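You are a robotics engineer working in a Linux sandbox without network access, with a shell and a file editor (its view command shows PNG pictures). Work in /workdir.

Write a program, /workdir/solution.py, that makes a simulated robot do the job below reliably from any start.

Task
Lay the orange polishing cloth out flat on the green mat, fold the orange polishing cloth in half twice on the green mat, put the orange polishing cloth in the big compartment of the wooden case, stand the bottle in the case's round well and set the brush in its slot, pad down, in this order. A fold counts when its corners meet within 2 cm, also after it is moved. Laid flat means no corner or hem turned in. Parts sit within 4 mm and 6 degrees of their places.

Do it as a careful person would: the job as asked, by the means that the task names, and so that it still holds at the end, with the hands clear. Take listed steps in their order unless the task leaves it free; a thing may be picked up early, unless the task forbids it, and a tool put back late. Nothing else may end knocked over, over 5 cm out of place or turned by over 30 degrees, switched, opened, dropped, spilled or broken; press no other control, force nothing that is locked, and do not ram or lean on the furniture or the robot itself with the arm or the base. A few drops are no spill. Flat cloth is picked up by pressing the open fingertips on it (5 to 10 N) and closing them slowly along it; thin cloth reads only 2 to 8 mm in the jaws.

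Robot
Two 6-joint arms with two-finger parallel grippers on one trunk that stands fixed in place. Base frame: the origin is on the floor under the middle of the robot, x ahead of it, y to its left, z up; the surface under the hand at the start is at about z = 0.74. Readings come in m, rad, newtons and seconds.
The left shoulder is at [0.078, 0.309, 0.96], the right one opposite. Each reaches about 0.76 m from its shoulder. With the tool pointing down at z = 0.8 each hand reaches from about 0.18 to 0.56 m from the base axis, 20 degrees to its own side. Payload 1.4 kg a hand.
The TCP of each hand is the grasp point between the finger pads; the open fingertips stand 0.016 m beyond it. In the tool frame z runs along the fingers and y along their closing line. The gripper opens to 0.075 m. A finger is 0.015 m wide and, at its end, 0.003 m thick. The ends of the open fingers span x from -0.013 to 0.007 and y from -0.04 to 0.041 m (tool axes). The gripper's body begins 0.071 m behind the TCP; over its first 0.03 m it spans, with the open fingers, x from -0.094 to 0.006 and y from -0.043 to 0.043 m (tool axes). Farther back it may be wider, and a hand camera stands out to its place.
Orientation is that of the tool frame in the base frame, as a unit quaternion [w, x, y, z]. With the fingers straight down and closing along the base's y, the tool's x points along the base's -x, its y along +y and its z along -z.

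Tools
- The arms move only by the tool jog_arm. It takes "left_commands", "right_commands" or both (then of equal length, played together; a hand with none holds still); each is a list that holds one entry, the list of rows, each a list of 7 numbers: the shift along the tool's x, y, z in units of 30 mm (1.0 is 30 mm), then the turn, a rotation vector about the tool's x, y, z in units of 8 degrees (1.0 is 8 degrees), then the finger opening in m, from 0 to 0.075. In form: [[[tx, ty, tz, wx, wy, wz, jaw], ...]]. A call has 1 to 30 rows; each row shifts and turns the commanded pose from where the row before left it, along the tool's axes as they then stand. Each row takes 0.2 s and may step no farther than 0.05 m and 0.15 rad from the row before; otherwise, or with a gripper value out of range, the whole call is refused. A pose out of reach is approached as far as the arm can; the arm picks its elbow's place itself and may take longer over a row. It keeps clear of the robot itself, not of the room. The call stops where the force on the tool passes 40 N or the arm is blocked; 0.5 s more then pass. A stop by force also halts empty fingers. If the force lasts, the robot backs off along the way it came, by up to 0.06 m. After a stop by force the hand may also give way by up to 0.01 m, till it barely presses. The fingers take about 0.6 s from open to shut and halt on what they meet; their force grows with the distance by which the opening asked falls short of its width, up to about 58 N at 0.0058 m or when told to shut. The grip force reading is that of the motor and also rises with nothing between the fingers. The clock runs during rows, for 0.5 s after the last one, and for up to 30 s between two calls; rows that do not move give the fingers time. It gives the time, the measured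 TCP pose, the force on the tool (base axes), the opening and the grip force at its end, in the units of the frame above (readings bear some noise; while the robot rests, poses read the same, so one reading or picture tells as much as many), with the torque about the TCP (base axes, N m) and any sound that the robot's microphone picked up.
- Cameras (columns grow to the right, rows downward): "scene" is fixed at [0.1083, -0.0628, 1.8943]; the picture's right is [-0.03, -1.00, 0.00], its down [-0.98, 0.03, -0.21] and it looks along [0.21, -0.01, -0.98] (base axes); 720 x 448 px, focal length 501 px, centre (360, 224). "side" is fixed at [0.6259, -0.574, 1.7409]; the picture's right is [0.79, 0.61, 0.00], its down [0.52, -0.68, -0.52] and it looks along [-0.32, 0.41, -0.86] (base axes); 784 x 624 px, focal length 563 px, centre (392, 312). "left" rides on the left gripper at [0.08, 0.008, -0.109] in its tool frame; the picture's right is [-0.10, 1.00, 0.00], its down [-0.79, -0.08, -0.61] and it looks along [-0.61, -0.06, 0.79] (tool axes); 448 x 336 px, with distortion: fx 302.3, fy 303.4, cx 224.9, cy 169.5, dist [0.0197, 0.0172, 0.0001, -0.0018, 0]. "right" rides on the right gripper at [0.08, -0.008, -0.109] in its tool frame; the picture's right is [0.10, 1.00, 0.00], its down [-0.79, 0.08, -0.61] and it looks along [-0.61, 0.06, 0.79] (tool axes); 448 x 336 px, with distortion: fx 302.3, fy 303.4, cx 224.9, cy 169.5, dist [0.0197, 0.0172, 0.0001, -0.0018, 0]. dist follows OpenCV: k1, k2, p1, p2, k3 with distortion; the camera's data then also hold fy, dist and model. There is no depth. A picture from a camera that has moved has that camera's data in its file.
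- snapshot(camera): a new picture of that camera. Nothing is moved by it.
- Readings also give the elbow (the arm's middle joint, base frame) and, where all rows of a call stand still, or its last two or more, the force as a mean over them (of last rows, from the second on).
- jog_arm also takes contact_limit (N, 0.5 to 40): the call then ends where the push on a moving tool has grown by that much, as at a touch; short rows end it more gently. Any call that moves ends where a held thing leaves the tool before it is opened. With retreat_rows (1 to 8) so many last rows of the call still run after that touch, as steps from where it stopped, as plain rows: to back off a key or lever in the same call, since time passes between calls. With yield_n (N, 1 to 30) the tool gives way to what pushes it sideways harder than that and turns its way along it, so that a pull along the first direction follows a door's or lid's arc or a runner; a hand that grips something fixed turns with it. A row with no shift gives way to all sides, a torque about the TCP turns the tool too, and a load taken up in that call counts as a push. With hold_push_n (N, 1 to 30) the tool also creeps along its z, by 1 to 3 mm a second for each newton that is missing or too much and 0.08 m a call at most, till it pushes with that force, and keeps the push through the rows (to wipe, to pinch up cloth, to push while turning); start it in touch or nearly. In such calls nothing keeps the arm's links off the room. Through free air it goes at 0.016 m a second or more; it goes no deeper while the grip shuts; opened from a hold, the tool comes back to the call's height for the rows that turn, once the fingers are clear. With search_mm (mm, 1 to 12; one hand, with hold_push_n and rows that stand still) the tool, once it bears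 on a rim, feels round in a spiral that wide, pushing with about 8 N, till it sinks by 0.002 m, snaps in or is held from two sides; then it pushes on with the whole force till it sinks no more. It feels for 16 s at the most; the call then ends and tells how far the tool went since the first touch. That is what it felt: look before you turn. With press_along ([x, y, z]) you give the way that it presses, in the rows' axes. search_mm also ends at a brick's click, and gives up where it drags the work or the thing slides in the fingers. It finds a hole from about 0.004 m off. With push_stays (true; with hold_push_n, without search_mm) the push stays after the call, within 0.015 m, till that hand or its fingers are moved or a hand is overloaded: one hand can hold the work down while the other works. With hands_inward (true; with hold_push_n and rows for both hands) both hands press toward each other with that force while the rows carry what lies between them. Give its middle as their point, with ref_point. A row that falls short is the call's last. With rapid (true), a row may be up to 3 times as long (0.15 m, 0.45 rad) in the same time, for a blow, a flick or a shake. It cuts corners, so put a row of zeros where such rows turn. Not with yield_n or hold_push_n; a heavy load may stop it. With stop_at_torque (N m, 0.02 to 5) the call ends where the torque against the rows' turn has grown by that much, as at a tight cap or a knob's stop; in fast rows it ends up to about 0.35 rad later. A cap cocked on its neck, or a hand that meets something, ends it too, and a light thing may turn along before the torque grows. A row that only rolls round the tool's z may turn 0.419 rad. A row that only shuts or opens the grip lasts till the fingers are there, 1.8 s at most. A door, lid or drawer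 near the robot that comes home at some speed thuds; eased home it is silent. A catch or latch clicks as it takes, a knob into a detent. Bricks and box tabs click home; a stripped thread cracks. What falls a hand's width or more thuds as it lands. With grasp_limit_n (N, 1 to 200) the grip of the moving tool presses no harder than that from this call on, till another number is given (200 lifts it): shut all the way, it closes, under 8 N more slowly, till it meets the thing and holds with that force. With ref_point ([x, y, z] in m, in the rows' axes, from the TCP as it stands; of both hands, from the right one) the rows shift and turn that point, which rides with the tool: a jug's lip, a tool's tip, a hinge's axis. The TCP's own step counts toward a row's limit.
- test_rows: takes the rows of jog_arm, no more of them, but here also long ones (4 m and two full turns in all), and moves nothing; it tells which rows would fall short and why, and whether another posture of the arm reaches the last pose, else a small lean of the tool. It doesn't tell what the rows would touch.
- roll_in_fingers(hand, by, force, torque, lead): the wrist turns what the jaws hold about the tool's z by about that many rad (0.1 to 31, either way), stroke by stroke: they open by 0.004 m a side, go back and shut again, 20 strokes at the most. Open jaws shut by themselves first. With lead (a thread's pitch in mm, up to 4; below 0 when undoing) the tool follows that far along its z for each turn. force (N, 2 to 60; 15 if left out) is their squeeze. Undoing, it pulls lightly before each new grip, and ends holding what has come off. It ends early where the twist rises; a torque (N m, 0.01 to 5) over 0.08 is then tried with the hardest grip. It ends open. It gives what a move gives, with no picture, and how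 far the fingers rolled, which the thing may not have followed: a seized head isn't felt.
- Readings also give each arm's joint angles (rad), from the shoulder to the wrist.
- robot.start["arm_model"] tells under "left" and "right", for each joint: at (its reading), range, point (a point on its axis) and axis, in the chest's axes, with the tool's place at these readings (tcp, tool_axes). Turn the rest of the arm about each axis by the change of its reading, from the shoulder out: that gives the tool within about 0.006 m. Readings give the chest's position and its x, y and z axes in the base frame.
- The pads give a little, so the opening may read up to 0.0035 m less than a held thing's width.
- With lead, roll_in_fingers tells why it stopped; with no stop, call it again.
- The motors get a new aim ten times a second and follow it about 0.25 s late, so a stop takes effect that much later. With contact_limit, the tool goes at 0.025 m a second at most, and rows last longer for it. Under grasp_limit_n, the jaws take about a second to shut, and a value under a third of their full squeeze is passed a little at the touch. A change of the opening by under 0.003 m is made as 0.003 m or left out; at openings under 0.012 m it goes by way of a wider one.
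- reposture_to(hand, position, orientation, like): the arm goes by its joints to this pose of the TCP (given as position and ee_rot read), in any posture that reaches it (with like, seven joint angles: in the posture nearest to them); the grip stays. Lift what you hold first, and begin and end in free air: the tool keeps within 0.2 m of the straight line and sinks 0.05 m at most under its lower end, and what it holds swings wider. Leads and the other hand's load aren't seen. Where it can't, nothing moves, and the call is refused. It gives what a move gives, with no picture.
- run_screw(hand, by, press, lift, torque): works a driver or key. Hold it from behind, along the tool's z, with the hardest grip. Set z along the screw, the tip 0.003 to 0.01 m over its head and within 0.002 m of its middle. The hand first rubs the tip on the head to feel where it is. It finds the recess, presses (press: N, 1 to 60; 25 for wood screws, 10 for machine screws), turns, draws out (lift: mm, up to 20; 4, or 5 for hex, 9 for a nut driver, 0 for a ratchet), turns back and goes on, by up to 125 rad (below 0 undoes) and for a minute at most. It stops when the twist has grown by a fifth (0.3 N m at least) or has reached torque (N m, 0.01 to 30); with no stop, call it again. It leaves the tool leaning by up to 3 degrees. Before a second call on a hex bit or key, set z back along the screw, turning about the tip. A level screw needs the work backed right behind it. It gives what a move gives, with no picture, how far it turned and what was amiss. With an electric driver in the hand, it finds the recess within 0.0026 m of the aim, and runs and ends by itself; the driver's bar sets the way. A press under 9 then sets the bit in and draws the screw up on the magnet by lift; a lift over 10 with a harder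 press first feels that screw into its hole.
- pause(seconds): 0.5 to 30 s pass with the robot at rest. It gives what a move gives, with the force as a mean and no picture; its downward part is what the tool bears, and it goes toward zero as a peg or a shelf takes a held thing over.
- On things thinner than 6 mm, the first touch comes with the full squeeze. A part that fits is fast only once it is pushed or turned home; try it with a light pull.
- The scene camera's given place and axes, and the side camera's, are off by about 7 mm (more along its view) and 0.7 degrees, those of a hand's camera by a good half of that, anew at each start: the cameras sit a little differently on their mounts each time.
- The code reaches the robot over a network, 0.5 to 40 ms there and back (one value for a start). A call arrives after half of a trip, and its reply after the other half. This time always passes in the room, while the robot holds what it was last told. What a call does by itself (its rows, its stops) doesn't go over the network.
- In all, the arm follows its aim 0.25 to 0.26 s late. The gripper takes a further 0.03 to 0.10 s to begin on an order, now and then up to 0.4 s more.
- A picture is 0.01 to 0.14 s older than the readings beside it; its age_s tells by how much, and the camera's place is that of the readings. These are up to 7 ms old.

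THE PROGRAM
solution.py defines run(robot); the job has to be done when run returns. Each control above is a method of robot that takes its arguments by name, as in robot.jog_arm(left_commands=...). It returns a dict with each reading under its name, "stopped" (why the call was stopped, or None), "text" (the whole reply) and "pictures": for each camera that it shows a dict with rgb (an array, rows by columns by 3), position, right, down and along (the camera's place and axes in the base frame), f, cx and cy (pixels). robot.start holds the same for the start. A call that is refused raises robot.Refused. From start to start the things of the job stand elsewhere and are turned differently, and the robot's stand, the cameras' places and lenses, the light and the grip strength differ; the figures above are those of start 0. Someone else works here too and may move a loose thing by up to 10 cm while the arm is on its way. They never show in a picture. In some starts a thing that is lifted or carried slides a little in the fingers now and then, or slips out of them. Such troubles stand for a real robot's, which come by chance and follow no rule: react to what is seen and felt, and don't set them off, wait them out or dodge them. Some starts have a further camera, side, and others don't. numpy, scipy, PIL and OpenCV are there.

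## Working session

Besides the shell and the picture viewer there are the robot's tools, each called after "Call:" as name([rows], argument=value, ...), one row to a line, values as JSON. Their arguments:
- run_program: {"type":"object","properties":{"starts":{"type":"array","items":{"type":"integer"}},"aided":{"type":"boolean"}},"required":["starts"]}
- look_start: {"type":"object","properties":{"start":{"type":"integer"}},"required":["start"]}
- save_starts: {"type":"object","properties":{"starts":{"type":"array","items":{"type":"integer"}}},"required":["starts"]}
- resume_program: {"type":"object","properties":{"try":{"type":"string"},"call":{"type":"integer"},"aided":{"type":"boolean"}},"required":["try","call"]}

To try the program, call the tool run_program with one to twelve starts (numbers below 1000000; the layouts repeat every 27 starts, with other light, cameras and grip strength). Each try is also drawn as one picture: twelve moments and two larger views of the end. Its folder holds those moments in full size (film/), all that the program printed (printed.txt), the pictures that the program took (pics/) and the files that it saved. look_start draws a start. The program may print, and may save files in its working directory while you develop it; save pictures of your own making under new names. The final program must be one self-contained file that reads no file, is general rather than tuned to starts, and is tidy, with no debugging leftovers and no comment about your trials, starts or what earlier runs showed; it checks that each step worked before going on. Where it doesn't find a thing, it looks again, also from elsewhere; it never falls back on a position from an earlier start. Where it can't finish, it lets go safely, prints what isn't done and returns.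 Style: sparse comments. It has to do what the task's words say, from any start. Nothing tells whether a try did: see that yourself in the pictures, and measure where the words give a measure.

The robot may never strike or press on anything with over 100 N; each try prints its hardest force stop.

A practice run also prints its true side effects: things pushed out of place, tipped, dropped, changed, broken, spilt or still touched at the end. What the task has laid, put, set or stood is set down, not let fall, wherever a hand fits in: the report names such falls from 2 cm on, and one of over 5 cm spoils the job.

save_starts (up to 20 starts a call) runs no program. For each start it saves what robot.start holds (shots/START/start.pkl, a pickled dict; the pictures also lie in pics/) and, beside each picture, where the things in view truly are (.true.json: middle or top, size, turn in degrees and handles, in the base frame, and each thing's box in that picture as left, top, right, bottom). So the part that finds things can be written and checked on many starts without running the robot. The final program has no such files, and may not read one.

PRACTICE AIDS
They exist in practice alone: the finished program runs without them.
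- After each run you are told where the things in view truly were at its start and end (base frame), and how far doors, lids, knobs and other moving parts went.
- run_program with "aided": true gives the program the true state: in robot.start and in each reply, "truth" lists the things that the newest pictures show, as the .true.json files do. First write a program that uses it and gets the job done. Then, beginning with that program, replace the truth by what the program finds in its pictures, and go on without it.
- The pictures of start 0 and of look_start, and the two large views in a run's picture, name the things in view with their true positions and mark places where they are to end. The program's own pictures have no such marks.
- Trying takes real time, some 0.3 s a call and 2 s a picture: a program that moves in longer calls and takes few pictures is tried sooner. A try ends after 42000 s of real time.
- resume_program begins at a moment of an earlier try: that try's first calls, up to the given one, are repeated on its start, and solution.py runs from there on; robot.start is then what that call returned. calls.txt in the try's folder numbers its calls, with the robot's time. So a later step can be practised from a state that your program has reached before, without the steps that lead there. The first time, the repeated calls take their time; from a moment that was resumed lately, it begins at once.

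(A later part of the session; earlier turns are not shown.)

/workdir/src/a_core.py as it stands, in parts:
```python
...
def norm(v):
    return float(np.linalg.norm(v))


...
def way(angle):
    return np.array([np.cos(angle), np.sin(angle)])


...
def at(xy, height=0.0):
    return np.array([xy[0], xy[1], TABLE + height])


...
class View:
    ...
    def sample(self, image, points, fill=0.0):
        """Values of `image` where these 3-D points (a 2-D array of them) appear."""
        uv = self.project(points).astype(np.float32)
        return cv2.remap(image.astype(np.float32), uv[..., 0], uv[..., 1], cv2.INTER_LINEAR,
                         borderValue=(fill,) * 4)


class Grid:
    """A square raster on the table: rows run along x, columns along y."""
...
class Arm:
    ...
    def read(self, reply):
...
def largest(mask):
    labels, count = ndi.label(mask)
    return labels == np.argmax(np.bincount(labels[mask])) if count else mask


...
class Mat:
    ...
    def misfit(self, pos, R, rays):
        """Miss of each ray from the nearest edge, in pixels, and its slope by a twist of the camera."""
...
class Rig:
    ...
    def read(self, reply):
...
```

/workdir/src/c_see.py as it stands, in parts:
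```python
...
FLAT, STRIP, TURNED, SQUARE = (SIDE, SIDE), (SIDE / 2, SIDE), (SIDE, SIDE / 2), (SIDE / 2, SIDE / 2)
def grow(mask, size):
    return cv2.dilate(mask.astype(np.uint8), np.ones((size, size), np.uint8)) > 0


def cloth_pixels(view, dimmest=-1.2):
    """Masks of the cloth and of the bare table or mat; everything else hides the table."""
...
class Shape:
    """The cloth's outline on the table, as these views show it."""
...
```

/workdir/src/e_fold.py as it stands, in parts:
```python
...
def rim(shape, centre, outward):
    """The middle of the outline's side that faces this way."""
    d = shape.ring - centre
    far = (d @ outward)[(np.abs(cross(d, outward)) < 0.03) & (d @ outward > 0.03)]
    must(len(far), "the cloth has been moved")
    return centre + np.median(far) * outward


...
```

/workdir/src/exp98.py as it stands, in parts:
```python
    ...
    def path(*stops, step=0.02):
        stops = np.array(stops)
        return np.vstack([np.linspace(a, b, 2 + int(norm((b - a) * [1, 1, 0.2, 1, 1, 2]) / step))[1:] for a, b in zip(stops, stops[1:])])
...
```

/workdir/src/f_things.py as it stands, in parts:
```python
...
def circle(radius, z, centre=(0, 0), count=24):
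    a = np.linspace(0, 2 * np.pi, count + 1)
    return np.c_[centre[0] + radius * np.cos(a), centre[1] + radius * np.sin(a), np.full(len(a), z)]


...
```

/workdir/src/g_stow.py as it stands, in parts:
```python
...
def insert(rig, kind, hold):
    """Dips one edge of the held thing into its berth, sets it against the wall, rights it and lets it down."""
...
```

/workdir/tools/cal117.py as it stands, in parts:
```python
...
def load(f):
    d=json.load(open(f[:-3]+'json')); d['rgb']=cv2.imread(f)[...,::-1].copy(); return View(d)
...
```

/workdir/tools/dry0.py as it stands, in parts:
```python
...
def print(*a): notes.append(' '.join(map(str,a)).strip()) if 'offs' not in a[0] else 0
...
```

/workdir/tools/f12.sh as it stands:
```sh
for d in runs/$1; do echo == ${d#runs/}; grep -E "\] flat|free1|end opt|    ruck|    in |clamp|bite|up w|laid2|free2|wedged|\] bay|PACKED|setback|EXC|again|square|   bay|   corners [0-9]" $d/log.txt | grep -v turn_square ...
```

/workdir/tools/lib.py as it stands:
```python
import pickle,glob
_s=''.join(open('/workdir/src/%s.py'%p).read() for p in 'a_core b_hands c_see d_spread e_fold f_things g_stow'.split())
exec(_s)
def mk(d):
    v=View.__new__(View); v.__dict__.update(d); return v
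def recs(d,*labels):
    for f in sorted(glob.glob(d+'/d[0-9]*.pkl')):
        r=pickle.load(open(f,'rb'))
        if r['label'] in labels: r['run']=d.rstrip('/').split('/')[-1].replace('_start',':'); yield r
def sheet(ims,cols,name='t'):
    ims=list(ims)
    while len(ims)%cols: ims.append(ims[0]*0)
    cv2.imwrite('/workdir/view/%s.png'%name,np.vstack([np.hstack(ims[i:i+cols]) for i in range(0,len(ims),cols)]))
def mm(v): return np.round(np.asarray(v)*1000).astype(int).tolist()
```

View /workdir/view/t.png

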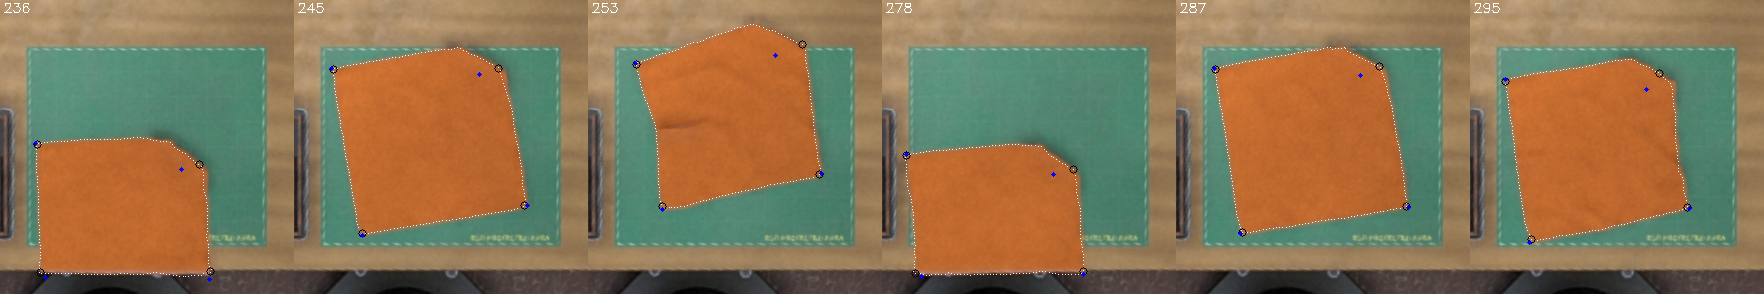

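```bash
cd /workdir; cat > tools/vlib.py <<'E'
import sys; sys.path.insert(0,'/workdir/tools')
from lib import *
D=pickle.load(open('/workdir/view/ver.pkl','rb'))
def cases(labels,most=0.1):
    out=[]
    for i,r in enumerate(D):
        if r['label'] not in labels: continue
        o=r['own']; s=np.linalg.norm(o[:,None]-o,axis=2).max(); s2=np.linalg.norm(o[:,None,:2]-o[:,:2],axis=2).max()
        if s>most: continue
        bay=r['label'][0]=='b'
        w=r if r['label'] in('sq','bay') else min((q for q in D if q['run']==r['run'] and q['label']==('bay' if bay else 'sq')),key=lambda q:abs(q['n']-r['n']))
        t=r['truth']['orange polishing cloth']; c=np.array(t['centre'][:2])-r['truth']['green mat']['top'][:2]+r['mat'][0]
        if bay!=(c[1]-r['mat'][0][1]>0.2): continue
        h=0.004+0.01*bay; dim=-0.55 if bay else -1.2
        sh=Shape([mk(w['views'][0])],Grid(c,0.14,0.001),(),h,dim)
        if sh.area<0.005: continue
        centre,yaw,mis=sh.misfit(SQUARE)
        k=np.argmax([(o[:,:2].mean(0)-centre)@way(yaw+np.pi/4+k*np.pi/2) for k in range(4)]); a=yaw+k*np.pi/2+np.pi
        U,V=way(a),way(a+np.pi/2)
        near=sh.ring[((sh.ring-centre)@U<-0.01)&((sh.ring-centre)@V<-0.01)]
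        org=U*(near@U).min()+V*(near@V).min()
        out.append(dict(r=r,v=mk(r['views'][0]),s=s,s2=s2,h=h,dim=dim,shape=sh,org=org,U=U,V=V,a=a,own=np.c_[(o[:,:2]-org)@U,(o[:,:2]-org)@V],name='%s %s s%d/%d'%(r['run'],r['label'],mm(s2),mm(s))))
    return out
E
cat > tools/f17.py <<'E'
from vlib import *
ims=[]
for c in cases(sys.argv[1:]):
    v=c['v']; t=np.arange(-0.012,0.078,0.0003)
    P=at(c['org'],c['h'])+t[:,None,None]*np.r_[c['U'],0]+t[:,None]*np.r_[c['V'],0]
    L=v.sample(np.log(v.rgb.astype(np.float32).sum(2)+8),P); M=v.sample(cloth_pixels(v,c['dim'])[0],P)>0.5
    M=ndi.binary_erosion(M,iterations=4,border_value=1).astype(np.float32)
    g=lambda s: ndi.gaussian_filter(L*M,s)/(ndi.gaussian_filter(M,s)+1e-3)
    im=cv2.cvtColor(np.clip(128+(g(1.5)-g(8))*2500*M,0,255).astype(np.uint8),cv2.COLOR_GRAY2BGR)
    for p in (c['own']+0.012)/0.0003: cv2.circle(im,(int(p[1]),int(p[0])),2,(0,0,255),-1)
    cv2.putText(im,c['name'],(3,12),0,0.4,(0,255,255),1); ims.append(im)
sheet(ims,6)
E
cd tools; python3 f17.py sqc bay3
```

```text
(no output)
```

View /workdir/view/t.png

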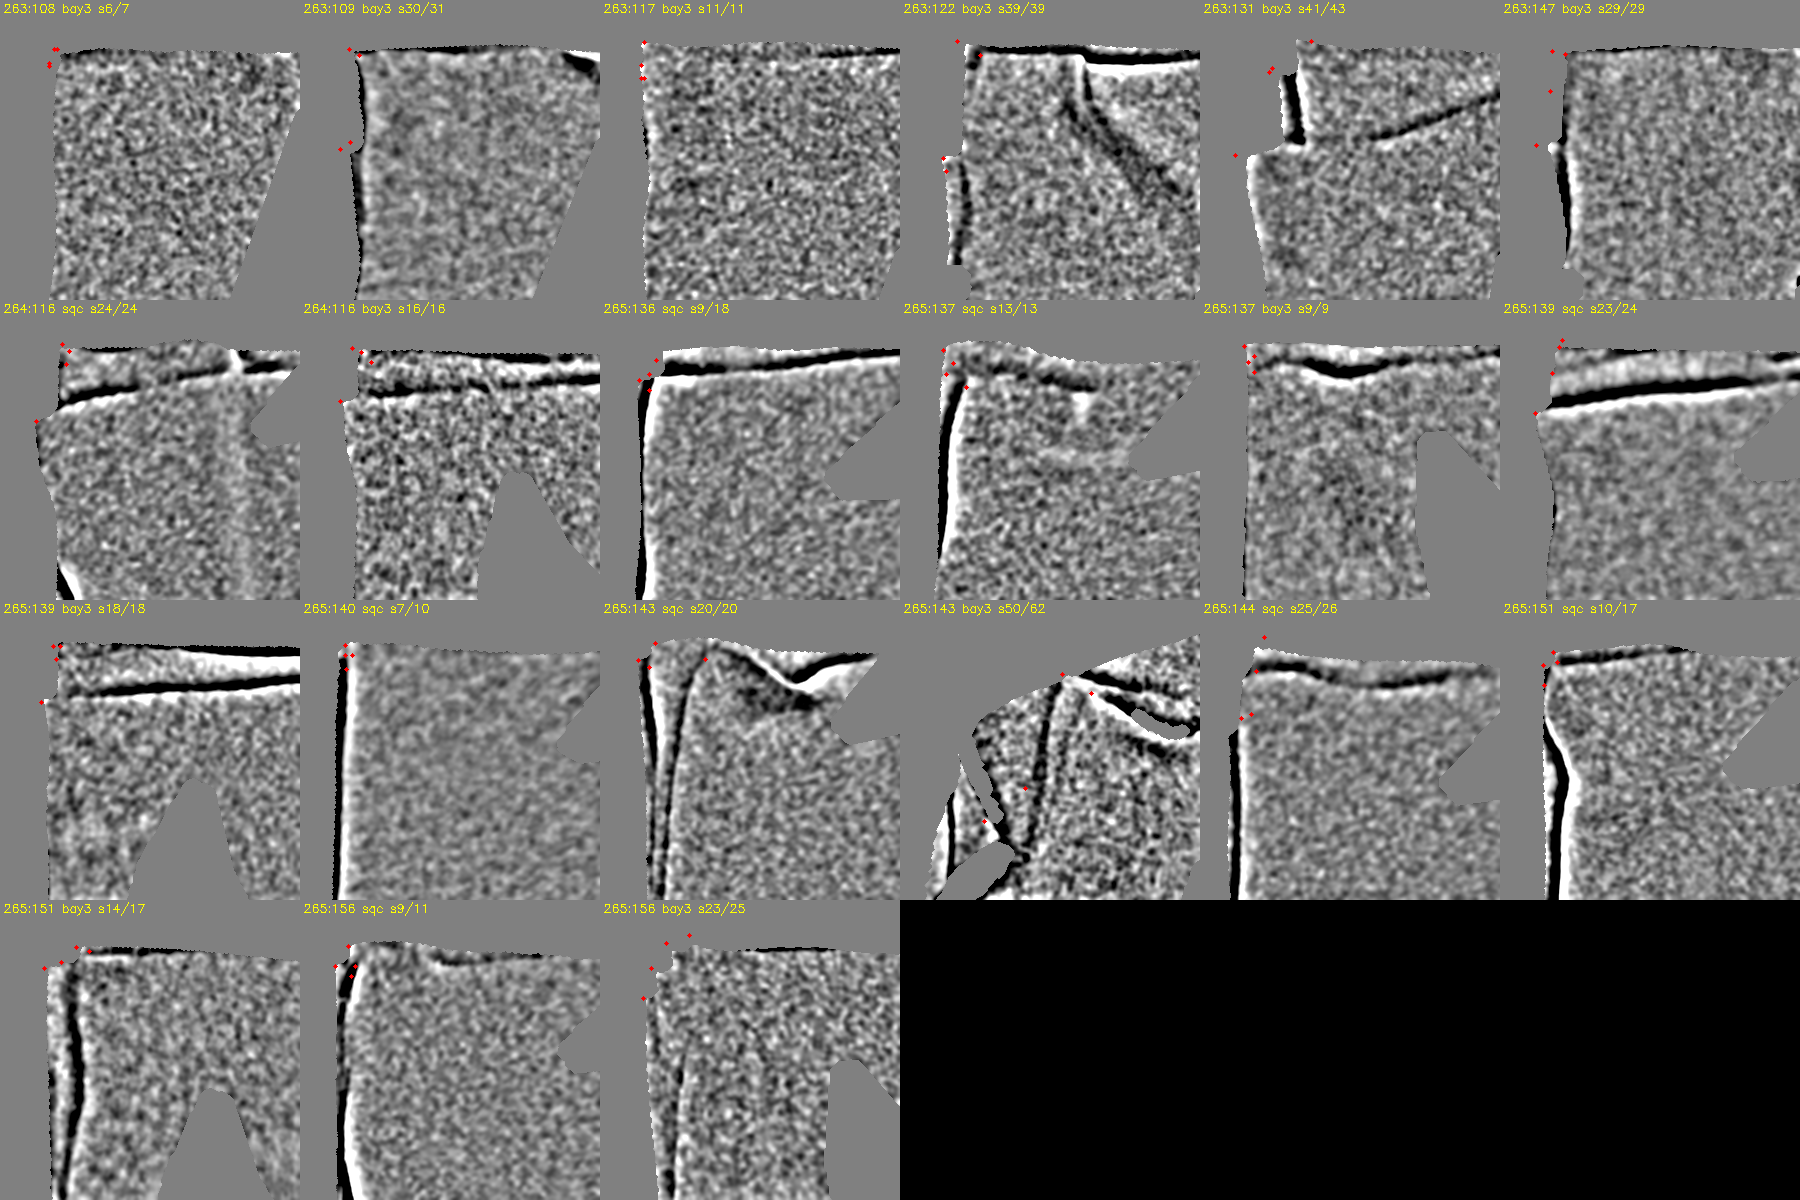

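```bash
cd /workdir; cat > tools/gap.py <<'E'
def last_corner(view, corner, along, across, dimmest):
    """The farthest place along this hem where a layer ends: the outline steps out there, or a thin shadow runs inward."""
    step = 0.0004
    t = np.arange(-0.012, 0.07, step)
    points = corner + t[:, None, None] * np.r_[along, 0] + t[:, None] * np.r_[across, 0]
    cloth = view.sample(cv2.GaussianBlur(np.float32(cloth_pixels(view, dimmest)[0]), (0, 0), 1), points)
    unseen = grow(view.sample(view.hidden, points, 1) > 0, 15)
    body = largest(cloth > 0.5)
    first = np.where(body.any(1), body.argmax(1), len(t) - 1)
    rows = np.arange(len(t))
    hem = t[first] - step * (cloth[rows, first] + cloth[rows, first - 1] - 1)
    jump = np.roll(hem, 3) - np.roll(hem, -3)
    jump -= np.minimum(ndi.median_filter(jump, 31), 0.001)
    marks = (np.roll(jump, 3) > STEP) & ~unseen[rows, first] & (hem < 0.03)
    inner = np.float32(ndi.binary_erosion(body, iterations=4, border_value=1))
    light = view.sample(np.log(view.rgb.sum(2) + 8.0), points)
    fine, coarse = (ndi.gaussian_filter(light * inner, s) / (ndi.gaussian_filter(inner, s) + 1e-6) for s in ((1.3, 3), (4, 3)))
    shade = (coarse - fine) * inner
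    shade = np.clip(shade / np.median(np.abs(shade[inner > 0])), -CAP, CAP)
    run = np.arange(5, 75)
    lines = np.max([ndi.map_coordinates(shade, [rows[:, None] + slope * run, first[:, None] + run], order=1).mean(1)
                    for slope in np.arange(-0.45, 0.46, 0.05)], 0)
    m2 = (lines > LINE) & (lines == ndi.maximum_filter1d(lines, 17))
    i = np.nonzero((marks | m2) & (t < 0.06))[0].max(initial=0)
    DBG.append((t[marks].max(initial=0), t[m2].max(initial=0), lines[t>0.03].max(), jump[(t>0.05)&(t<0.06)].max(), shade))
    return t[i] * along + hem[i] * across
STEP, CAP, LINE = 0.0008, 6, 2.3
DBG=[]
E
cat > tools/f18.py <<'E'
from vlib import *
exec(open('gap.py').read())
ims=[]
for c in cases(sys.argv[1:]):
    v=c['v']; p=at(c['org'],c['h'])
    a=last_corner(v,p,c['U'],c['V'],c['dim']); b=last_corner(v,p,c['V'],c['U'],c['dim'])
    sh=c['shape']; ce=sh.misfit(SQUARE)[0]
    try: size=[norm(rim(sh,ce,u)-rim(sh,ce,-u)) for u in (c['U'],c['V'])]
    except Exception: size=[0,0]
    print('%-24s est %3d'%(c['name'],mm(norm(a-b))),*['step %d line %d (%.1f %.1f)'%(mm(d[0]),mm(d[1]),d[2],d[3]*1e3) for d in DBG[-2:]],mm(np.ptp(c['own'],axis=0)),mm(size),mm(sh.misfit(SQUARE)[2]))
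    im=cv2.cvtColor(np.clip(128-(DBG[-2][4]+DBG[-1][4].T)*15,0,255).astype(np.uint8),cv2.COLOR_GRAY2BGR)
    for p in (c['own']+0.012)/0.0004: cv2.circle(im,(int(p[1]),int(p[0])),2,(0,0,255),-1)
    for q in (a,b): cv2.circle(im,(int((q@c['V']+.012)/.0004),int((q@c['U']+.012)/.0004)),4,(0,255,0),1)
    cv2.putText(im,c['name'],(3,12),0,0.4,(0,255,255),1); ims.append(im)
sheet(ims,9)
E
cd tools; python3 f18.py sqc bay3
```

```text
263:108 bay3 s6/7        est  45 step 5 line 5 (1.9 0.4) step 7 line 50 (2.3 0.3) [5, 3] [126, 131] 4
263:109 bay3 s30/31      est  33 step 35 line 4 (1.8 0.3) step 6 line 68 (2.4 0.2) [30, 6] [122, 132] 6
263:117 bay3 s11/11      est  24 step 8 line 0 (2.0 0.4) step 2 line 21 (1.6 0.3) [11, 1] [128, 132] 7
263:122 bay3 s39/39      est  57 step 36 line 3 (1.2 0.2) step 9 line 43 (3.9 0.1) [39, 11] [144, 130] 12
263:131 bay3 s41/43      est  41 step 36 line 29 (4.0 0.4) step 18 line 15 (1.7 0.2) [34, 23] [132, 134] 11
263:147 bay3 s29/29      est  31 step 32 line 4 (2.0 0.4) step 9 line 10 (1.5 0.6) [28, 9] [129, 132] 5
264:116 sqc s24/24       est  26 step 26 line 19 (1.6 0.1) step 7 line 61 (2.4 0.0) [23, 10] [127, 127] 5
264:116 bay3 s16/16      est  19 step 20 line 16 (1.3 0.3) step 6 line 0 (2.2 0.0) [16, 9] [131, 128] 5
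265:136 sqc s9/18        est  16 step 14 line 8 (1.4 0.2) step 8 line 1 (1.7 0.3) [9, 5] [127, 127] 7
265:137 sqc s13/13       est  13 step 3 line 9 (1.8 0.1) step 3 line 8 (1.5 0.0) [11, 7] [129, 129] 7
265:137 bay3 s9/9        est  37 step 3 line 3 (1.5 0.2) step 3 line 37 (2.5 0.5) [8, 3] [131, 132] 4
265:139 sqc s23/24       est  24 step 23 line 20 (1.8 0.4) step 6 line 0 (2.2 0.3) [22, 8] [127, 129] 4
265:139 bay3 s18/18      est  20 step 19 line 16 (1.6 0.0) step 6 line 0 (2.2 0.0) [17, 6] [131, 126] 5
265:140 sqc s7/10        est   6 step 4 line 0 (1.7 0.3) step 2 line 2 (1.4 0.0) [7, 2] [128, 128] 4
265:143 sqc s20/20       est  21 step 7 line 0 (1.7 0.1) step 5 line 18 (1.9 0.0) [7, 20] [126, 128] 5
265:143 bay3 s50/62      est  52 step 47 line 10 (1.4 0.4) step 38 line 34 (4.5 0.3) [44, 32] [134, 147] 23
265:144 sqc s25/26       est  38 step 30 line 6 (1.6 0.2) step 5 line 24 (1.6 0.1) [24, 7] [131, 127] 8
265:151 sqc s10/17       est   9 step 10 line 7 (1.8 0.3) step 6 line 0 (1.8 0.3) [10, 4] [125, 126] 6
265:151 bay3 s14/17      est  15 step 9 line 4 (1.9 0.3) step 14 line 10 (1.3 0.2) [6, 13] [131, 119] 11
265:156 sqc s9/11        est  12 step 8 line 0 (1.4 0.0) step 4 line 6 (1.6 0.1) [9, 6] [127, 129] 4
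265:156 bay3 s23/25      est  24 step 18 line 0 (1.5 0.3) step 17 line 0 (1.5 0.4) [19, 14] [144, 119] 17
```

```bash
cd /workdir/tools; python3 - <<'E'
s=open('gap.py').read()
s=s.replace("DBG.append((t[marks].max(initial=0), t[m2].max(initial=0), lines[t>0.03].max(), jump[(t>0.05)&(t<0.06)].max(), shade))","pk=(lines>2.0)&(lines == ndi.maximum_filter1d(lines, 17)); DBG.append((t[marks].max(initial=0), ' '.join('%d:%.1f'%(1e3*a,b) for a,b in zip(t[pk],lines[pk])),0,0, shade))").replace("0.0008, 6, 2.3","0.0008, 9, 3.0")
open('gap.py','w').write(s)
s=open('f18.py').read()
s=s.replace("'step %d line %d (%.1f %.1f)'%(mm(d[0]),mm(d[1]),d[2],d[3]*1e3)","'| step %d line %s'%(mm(d[0]),d[1])").replace(",mm(size)","")
open('f18.py','w').write(s)
E
python3 f18.py sqc bay3;  python3 f18.py bay2 bay
```

```text
263:108 bay3 s6/7        est   3 | step 5 line 3:3.6 | step 7 line 50:2.3 [5, 3] 4
263:109 bay3 s30/31      est  33 | step 35 line 3:6.1 | step 6 line 2:5.5 6:5.1 47:2.1 68:2.7 [30, 6] 6
263:117 bay3 s11/11      est   9 | step 8 line  | step 2 line 21:2.3 27:2.1 [11, 1] 7
263:122 bay3 s39/39      est  57 | step 36 line 2:7.5 | step 9 line 5:3.6 11:2.1 35:2.9 43:4.5 [39, 11] 12
263:131 bay3 s41/43      est  41 | step 36 line 3:2.7 29:4.5 | step 18 line 15:7.2 [34, 23] 11
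263:147 bay3 s29/29      est  31 | step 32 line 3:5.0 | step 9 line 5:8.1 9:5.5 [28, 9] 5
264:116 sqc s24/24       est  26 | step 26 line 3:4.3 19:7.9 | step 7 line -1:2.1 6:3.3 61:2.4 [23, 10] 5
264:116 bay3 s16/16      est  19 | step 20 line 3:2.9 16:6.0 | step 6 line 17:2.2 43:2.2 [16, 9] 5
265:136 sqc s9/18        est  16 | step 14 line 8:8.4 | step 8 line 0:7.6 [9, 5] 7
265:137 sqc s13/13       est   8 | step 3 line 3:2.6 9:2.9 | step 3 line -1:5.1 7:6.4 [11, 7] 7
265:137 bay3 s9/9        est   4 | step 3 line 2:5.8 | step 3 line 37:2.5 [8, 3] 4
265:139 sqc s23/24       est  24 | step 23 line 2:4.1 7:3.9 18:9.0 18:9.0 19:9.0 19:9.0 | step 6 line 41:2.0 50:2.2 [22, 8] 4
265:139 bay3 s18/18      est  20 | step 19 line 0:3.3 5:3.4 15:6.3 | step 6 line 45:2.2 [17, 6] 5
265:140 sqc s7/10        est   6 | step 4 line 23:2.1 | step 2 line 1:9.0 [7, 2] 4
265:143 sqc s20/20       est  21 | step 7 line  | step 5 line 1:9.0 17:4.5 [7, 20] 5
265:143 bay3 s50/62      est  52 | step 47 line 9:6.1 | step 38 line 3:7.5 10:3.1 34:4.7 58:2.2 [44, 32] 23
265:144 sqc s25/26       est  30 | step 30 line 7:6.4 | step 5 line -2:9.0 -2:9.0 23:2.4 [24, 7] 8
265:151 sqc s10/17       est   9 | step 10 line 6:8.0 | step 6 line 8:2.2 [10, 4] 6
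265:151 bay3 s14/17      est  15 | step 9 line 3:8.5 13:2.0 | step 14 line 9:6.5 [6, 13] 11
265:156 sqc s9/11        est  12 | step 8 line 0:3.6 | step 4 line 6:7.1 [9, 6] 4
265:156 bay3 s23/25      est  24 | step 18 line 4:2.1 | step 17 line 3:2.2 [19, 14] 17
261:108 bay s37/37       est  40 | step 36 line 1:8.5 35:5.5 44:2.1 | step 18 line 1:6.9 14:8.4 [33, 21] 14
261:108 bay s37/37       est  37 | step 36 line 1:8.4 35:5.8 | step 16 line 3:7.8 15:8.4 57:2.3 [33, 21] 14
261:108 bay s25/29       est  51 | step 53 line 3:6.6 15:3.4 21:3.5 | step 8 line 0:6.6 7:3.0 27:2.0 [15, 21] 12
261:110 bay s14/15       est  13 | step 12 line 2:8.4 10:2.7 19:2.1 25:2.0 | step 8 line 0:7.6 9:6.1 16:2.0 [14, 8] 8
261:110 bay s14/15       est  13 | step 11 line 1:7.1 11:2.7 | step 10 line 2:7.2 8:5.1 [14, 8] 8
261:110 bay s35/35       est  37 | step 67 line 1:6.0 19:2.1 31:3.0 | step 12 line 1:8.9 7:7.4 [34, 11] 9
261:113 bay s11/15       est  60 | step 60 line 7:7.6 | step 4 line 1:2.9 37:2.9 [10, 4] 5
261:113 bay s11/15       est  53 | step 66 line 9:7.9 | step 3 line 0:6.8 35:2.1 [10, 4] 5
261:113 bay s38/42       est  43 | step 70 line 40:7.2 | step 12 line 9:4.8 [38, 6] 8
261:116 bay s4/5         est   5 | step 5 line 3:8.8 | step 4 line 2:8.6 [4, 3] 5
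261:117 bay s18/22       est  22 | step 18 line 1:4.9 9:2.2 15:2.7 23:2.7 | step 15 line 0:6.4 9:2.4 [18, 6] 8
261:117 bay s18/22       est  24 | step 18 line 1:2.9 9:2.1 14:3.1 23:2.5 29:2.2 | step 17 line 1:5.6 11:3.8 [18, 6] 8
261:117 bay s14/16       est  11 | step 10 line 3:5.9 | step 6 line 1:7.4 45:2.2 [12, 10] 8
261:122 bay s28/28       est   4 | step 62 line 5:7.7 | step 3 line 1:8.1 [28, 5] 8
261:122 bay s28/28       est  54 | step 66 line 4:8.1 44:2.4 | step 4 line 2:7.9 41:2.1 [28, 5] 7
261:131 bay s95/95       est  57 | step 9 line 1:6.9 6:7.1 | step 54 line 0:7.9 56:4.6 [78, 62] 8
261:131 bay s95/95       est  56 | step 9 line 1:5.8 7:6.6 | step 17 line 0:5.5 55:4.5 [78, 63] 9
263:108 bay s6/7         est   5 | step 6 line 1:7.3 41:2.1 | step 6 line 4:8.2 [5, 3] 4
263:108 bay2 s6/7        est   3 | step 6 line 3:4.4 | step 8 line 5:6.8 [5, 3] 4
263:109 bay s30/31       est   3 | step 67 line 3:8.9 | step 4 line 3:8.3 [30, 6] 6
263:109 bay2 s30/31      est  34 | step 35 line 2:8.8 | step 4 line 3:7.2 [30, 6] 6
263:117 bay s11/11       est   3 | step 4 line 3:6.3 | step 2 line 1:7.0 [11, 1] 7
263:117 bay2 s11/11      est   3 | step 2 line 6:2.3 | step 1 line 0:3.6 [11, 1] 7
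263:122 bay s39/39       est  56 | step 36 line 2:6.8 36:2.7 | step 10 line 1:6.9 9:8.2 41:4.4 [39, 11] 12
263:122 bay2 s39/39      est  56 | step 38 line 2:6.3 | step 10 line 3:3.4 8:6.1 37:2.8 43:4.2 [39, 11] 12
263:131 bay s41/43       est  41 | step 38 line 2:2.8 10:2.4 35:4.4 | step 16 line 1:7.9 10:4.2 15:5.3 [34, 23] 11
263:131 bay2 s41/43      est  41 | step 36 line 10:2.5 30:4.2 35:3.4 | step 17 line 1:4.9 15:6.3 [34, 23] 11
263:147 bay s29/29       est  29 | step 31 line 4:8.4 30:2.1 | step 8 line 1:9.0 7:8.7 [28, 9] 5
263:147 bay2 s29/29      est  31 | step 32 line 4:8.4 | step 9 line 1:8.7 8:8.5 [28, 9] 5
264:116 bay s16/16       est  19 | step 18 line 1:8.8 15:5.9 | step 6 line 0:7.8 7:4.2 [16, 9] 5
265:137 bay s9/9         est  24 | step 24 line 1:8.7 | step 4 line 1:9.0 26:2.0 33:2.0 [8, 3] 4
265:139 bay s18/18       est  22 | step 20 line 0:6.8 7:2.4 17:6.9 | step 7 line 1:3.7 5:3.7 [17, 6] 5
265:143 bay s50/62       est  35 | step 32 line 8:8.7 18:3.6 23:3.6 31:2.5 64:2.3 | step 16 line 5:8.0 31:3.2 52:2.4 [44, 32] 23
265:151 bay s14/17       est  15 | step 9 line 2:9.0 3:9.0 3:9.0 | step 12 line 1:9.0 10:5.2 [6, 13] 11
265:156 bay s23/25       est  12 | step 10 line 3:3.8 7:2.5 | step 10 line 4:3.6 14:2.2 [19, 14] 17
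265:156 bay s23/25       est  18 | step 17 line 3:3.1 | step 10 line 3:3.5 10:2.3 44:2.2 59:2.7 [19, 14] 17
```

```bash
cd /workdir/tools; sed -i 's/np.arange(-0.45, 0.46, 0.05)/np.arange(-1.1, 0.46, 0.05)/' gap.py; python3 f18.py sqc bay3 bay2 | cut -c1-110; cat > f17b.py <<'E'
from vlib import *
ims=[]; seen=set()
for c in cases(sys.argv[1:]):
    k=(c['r']['run'],c['r']['label'],c['r']['n']//70)
    if k in seen: continue
    seen.add(k)
    v=c['v']; t=np.arange(-0.008,0.136,0.0008)
    P=at(c['org'],c['h'])+t[:,None,None]*np.r_[c['U'],0]+t[:,None]*np.r_[c['V'],0]
    L=v.sample(np.log(v.rgb.astype(np.float32).sum(2)+8),P); M=v.sample(cloth_pixels(v,c['dim'])[0],P)>0.5
    M=ndi.binary_erosion(M,iterations=3,border_value=1).astype(np.float32)
    g=lambda s: ndi.gaussian_filter(L*M,s)/(ndi.gaussian_filter(M,s)+1e-6)
    im=cv2.cvtColor(np.clip(128+(g(1)-g(3))*2500*M,0,255).astype(np.uint8),cv2.COLOR_GRAY2BGR)
    for p in (c['own']+0.008)/0.0008: cv2.circle(im,(int(p[1]),int(p[0])),2,(0,0,255),-1)
    cv2.putText(im,c['name'],(3,170),0,0.4,(0,255,255),1); ims.append(im)
sheet(ims,10)
E
python3 f17b.py sq bay bay2
```

```text
263:108 bay2 s6/7        est   3 | step 6 line 3:4.4 | step 8 line 5:6.8 [5, 3] 4
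263:108 bay3 s6/7        est   3 | step 5 line 3:3.6 | step 7 line 50:2.3 [5, 3] 4
263:109 bay2 s30/31      est  34 | step 35 line 2:8.8 | step 4 line 3:7.2 [30, 6] 6
263:109 bay3 s30/31      est  33 | step 35 line 3:6.1 | step 6 line 2:5.5 6:5.1 47:2.1 68:2.7 [30, 6] 6
263:117 bay2 s11/11      est   3 | step 2 line 6:2.3 | step 1 line 0:3.6 [11, 1] 7
263:117 bay3 s11/11      est   9 | step 8 line  | step 2 line 21:2.3 27:2.1 [11, 1] 7
263:122 bay2 s39/39      est  56 | step 38 line 2:6.3 | step 10 line 3:3.4 8:6.1 37:2.8 43:4.2 [39, 11] 12
263:122 bay3 s39/39      est  57 | step 36 line 2:7.5 | step 9 line 5:3.6 11:2.1 35:2.9 43:4.5 [39, 11] 12
263:131 bay2 s41/43      est  41 | step 36 line 10:2.5 30:4.2 35:3.4 | step 17 line 1:4.9 15:6.3 [34, 23] 11
263:131 bay3 s41/43      est  41 | step 36 line 3:2.7 29:4.5 | step 18 line 15:7.2 [34, 23] 11
263:147 bay2 s29/29      est  31 | step 32 line 4:8.4 32:2.0 | step 9 line 1:8.7 8:8.5 [28, 9] 5
263:147 bay3 s29/29      est  31 | step 32 line 3:5.0 | step 9 line 5:8.1 9:5.5 [28, 9] 5
264:116 sqc s24/24       est  26 | step 26 line 3:4.3 19:7.9 | step 7 line -1:2.1 6:3.3 61:2.4 [23, 10] 5
264:116 bay3 s16/16      est  19 | step 20 line 3:2.9 16:6.0 | step 6 line 17:2.2 43:2.2 [16, 9] 5
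265:136 sqc s9/18        est  16 | step 14 line 8:8.4 | step 8 line 0:7.6 [9, 5] 7
265:137 sqc s13/13       est   8 | step 3 line 3:2.6 9:2.9 | step 3 line -1:5.1 7:6.4 [11, 7] 7
265:137 bay3 s9/9        est   4 | step 3 line 2:5.8 | step 3 line 37:2.5 [8, 3] 4
265:139 sqc s23/24       est  24 | step 23 line 2:4.1 7:3.9 18:9.0 18:9.0 19:9.0 19:9.0 | step 6 line 41:2.0 5
265:139 bay3 s18/18      est  20 | step 19 line 0:3.3 5:3.4 15:6.3 | step 6 line 45:2.2 [17, 6] 5
265:140 sqc s7/10        est   6 | step 4 line 23:2.1 | step 2 line 1:9.0 [7, 2] 4
265:143 sqc s20/20       est  21 | step 7 line  | step 5 line 1:9.0 17:4.5 55:2.1 [7, 20] 5
265:143 bay3 s50/62      est  52 | step 47 line 9:6.1 | step 38 line 3:7.5 10:3.1 34:4.7 58:2.2 [44, 32] 23
265:144 sqc s25/26       est  30 | step 30 line 7:6.4 | step 5 line -2:9.0 -2:9.0 23:2.4 [24, 7] 8
265:151 sqc s10/17       est   9 | step 10 line 6:8.0 | step 6 line 8:2.2 [10, 4] 6
265:151 bay3 s14/17      est  15 | step 9 line 3:8.5 13:2.0 | step 14 line 9:6.5 [6, 13] 11
265:156 sqc s9/11        est  12 | step 8 line 0:3.6 | step 4 line 6:7.1 [9, 6] 4
265:156 bay3 s23/25      est  24 | step 18 line 4:2.1 | step 17 line 3:2.2 [19, 14] 17
```

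View /workdir/view/t.png

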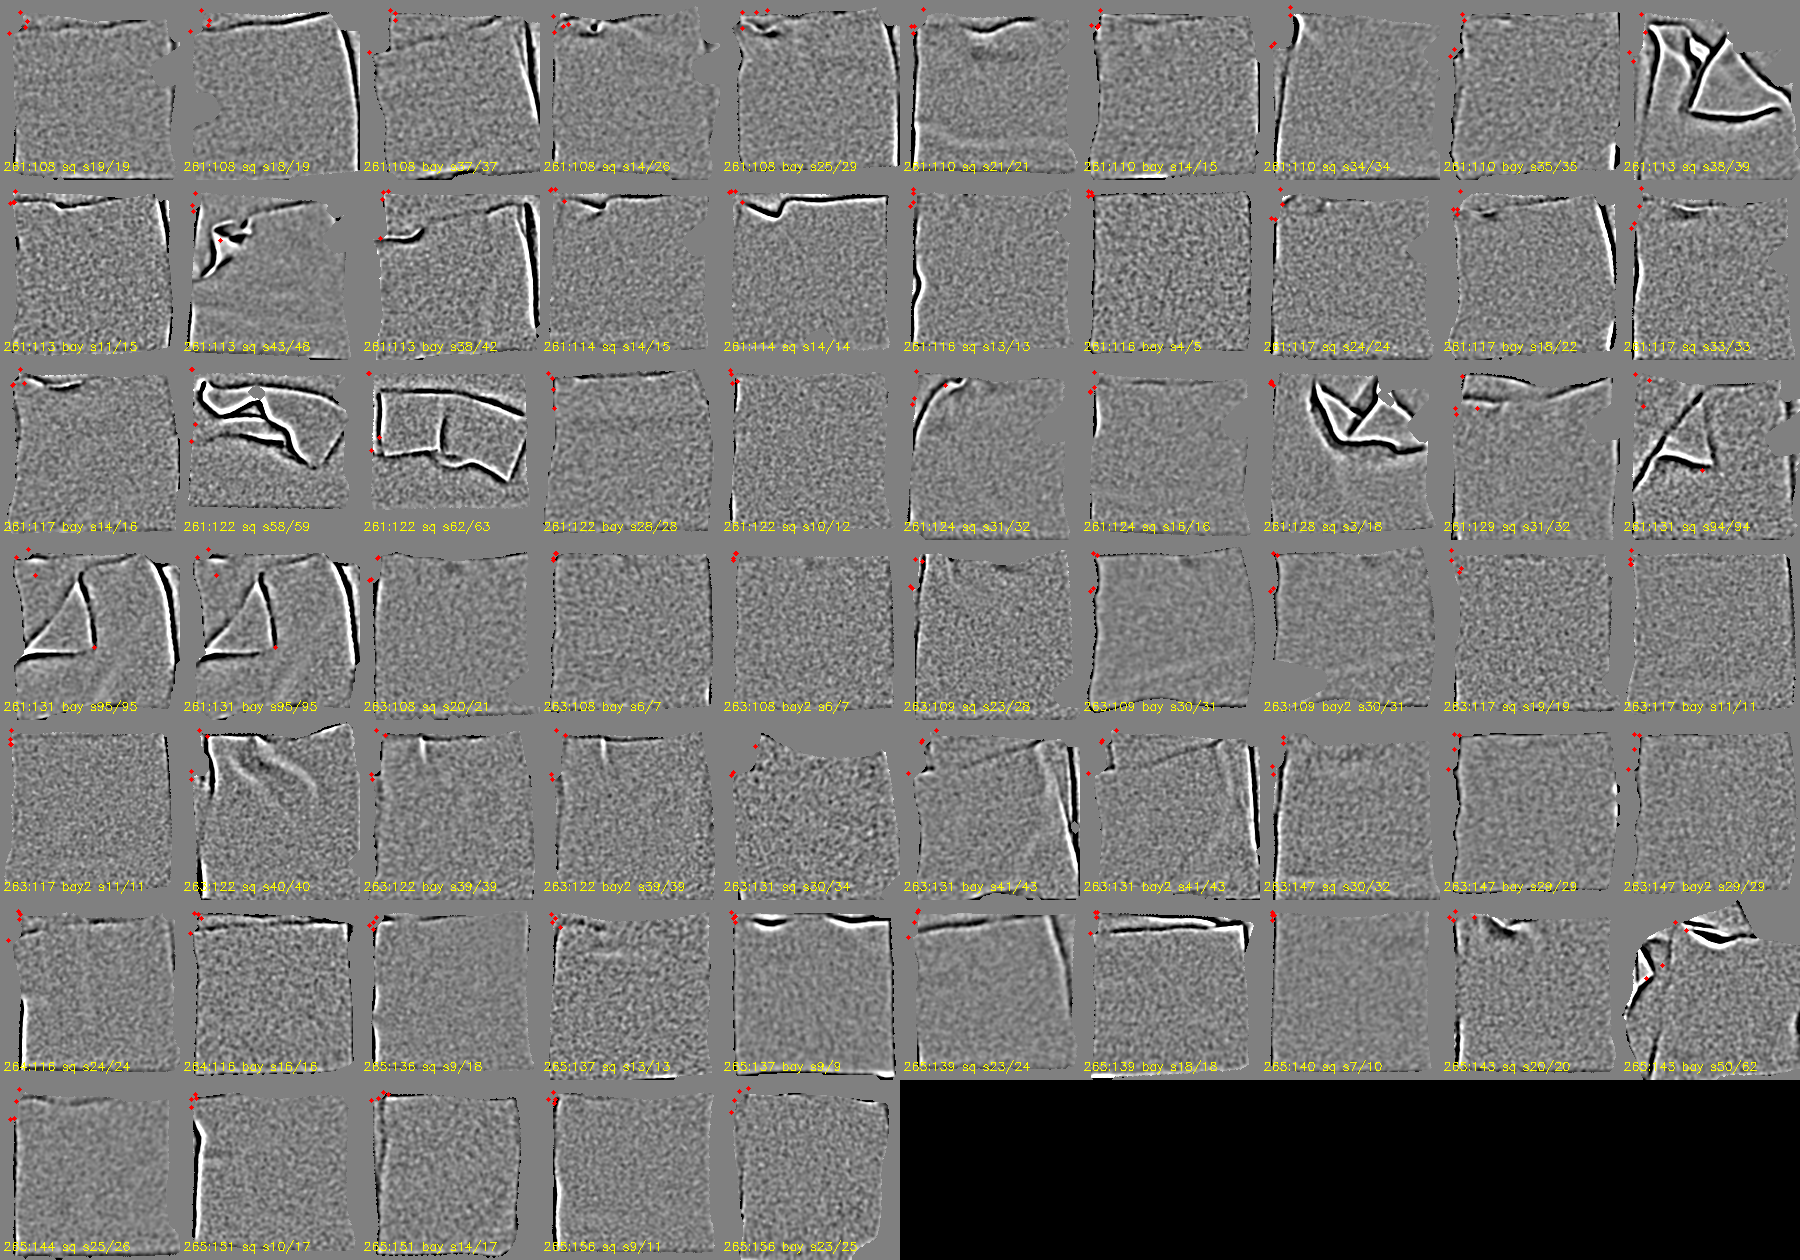

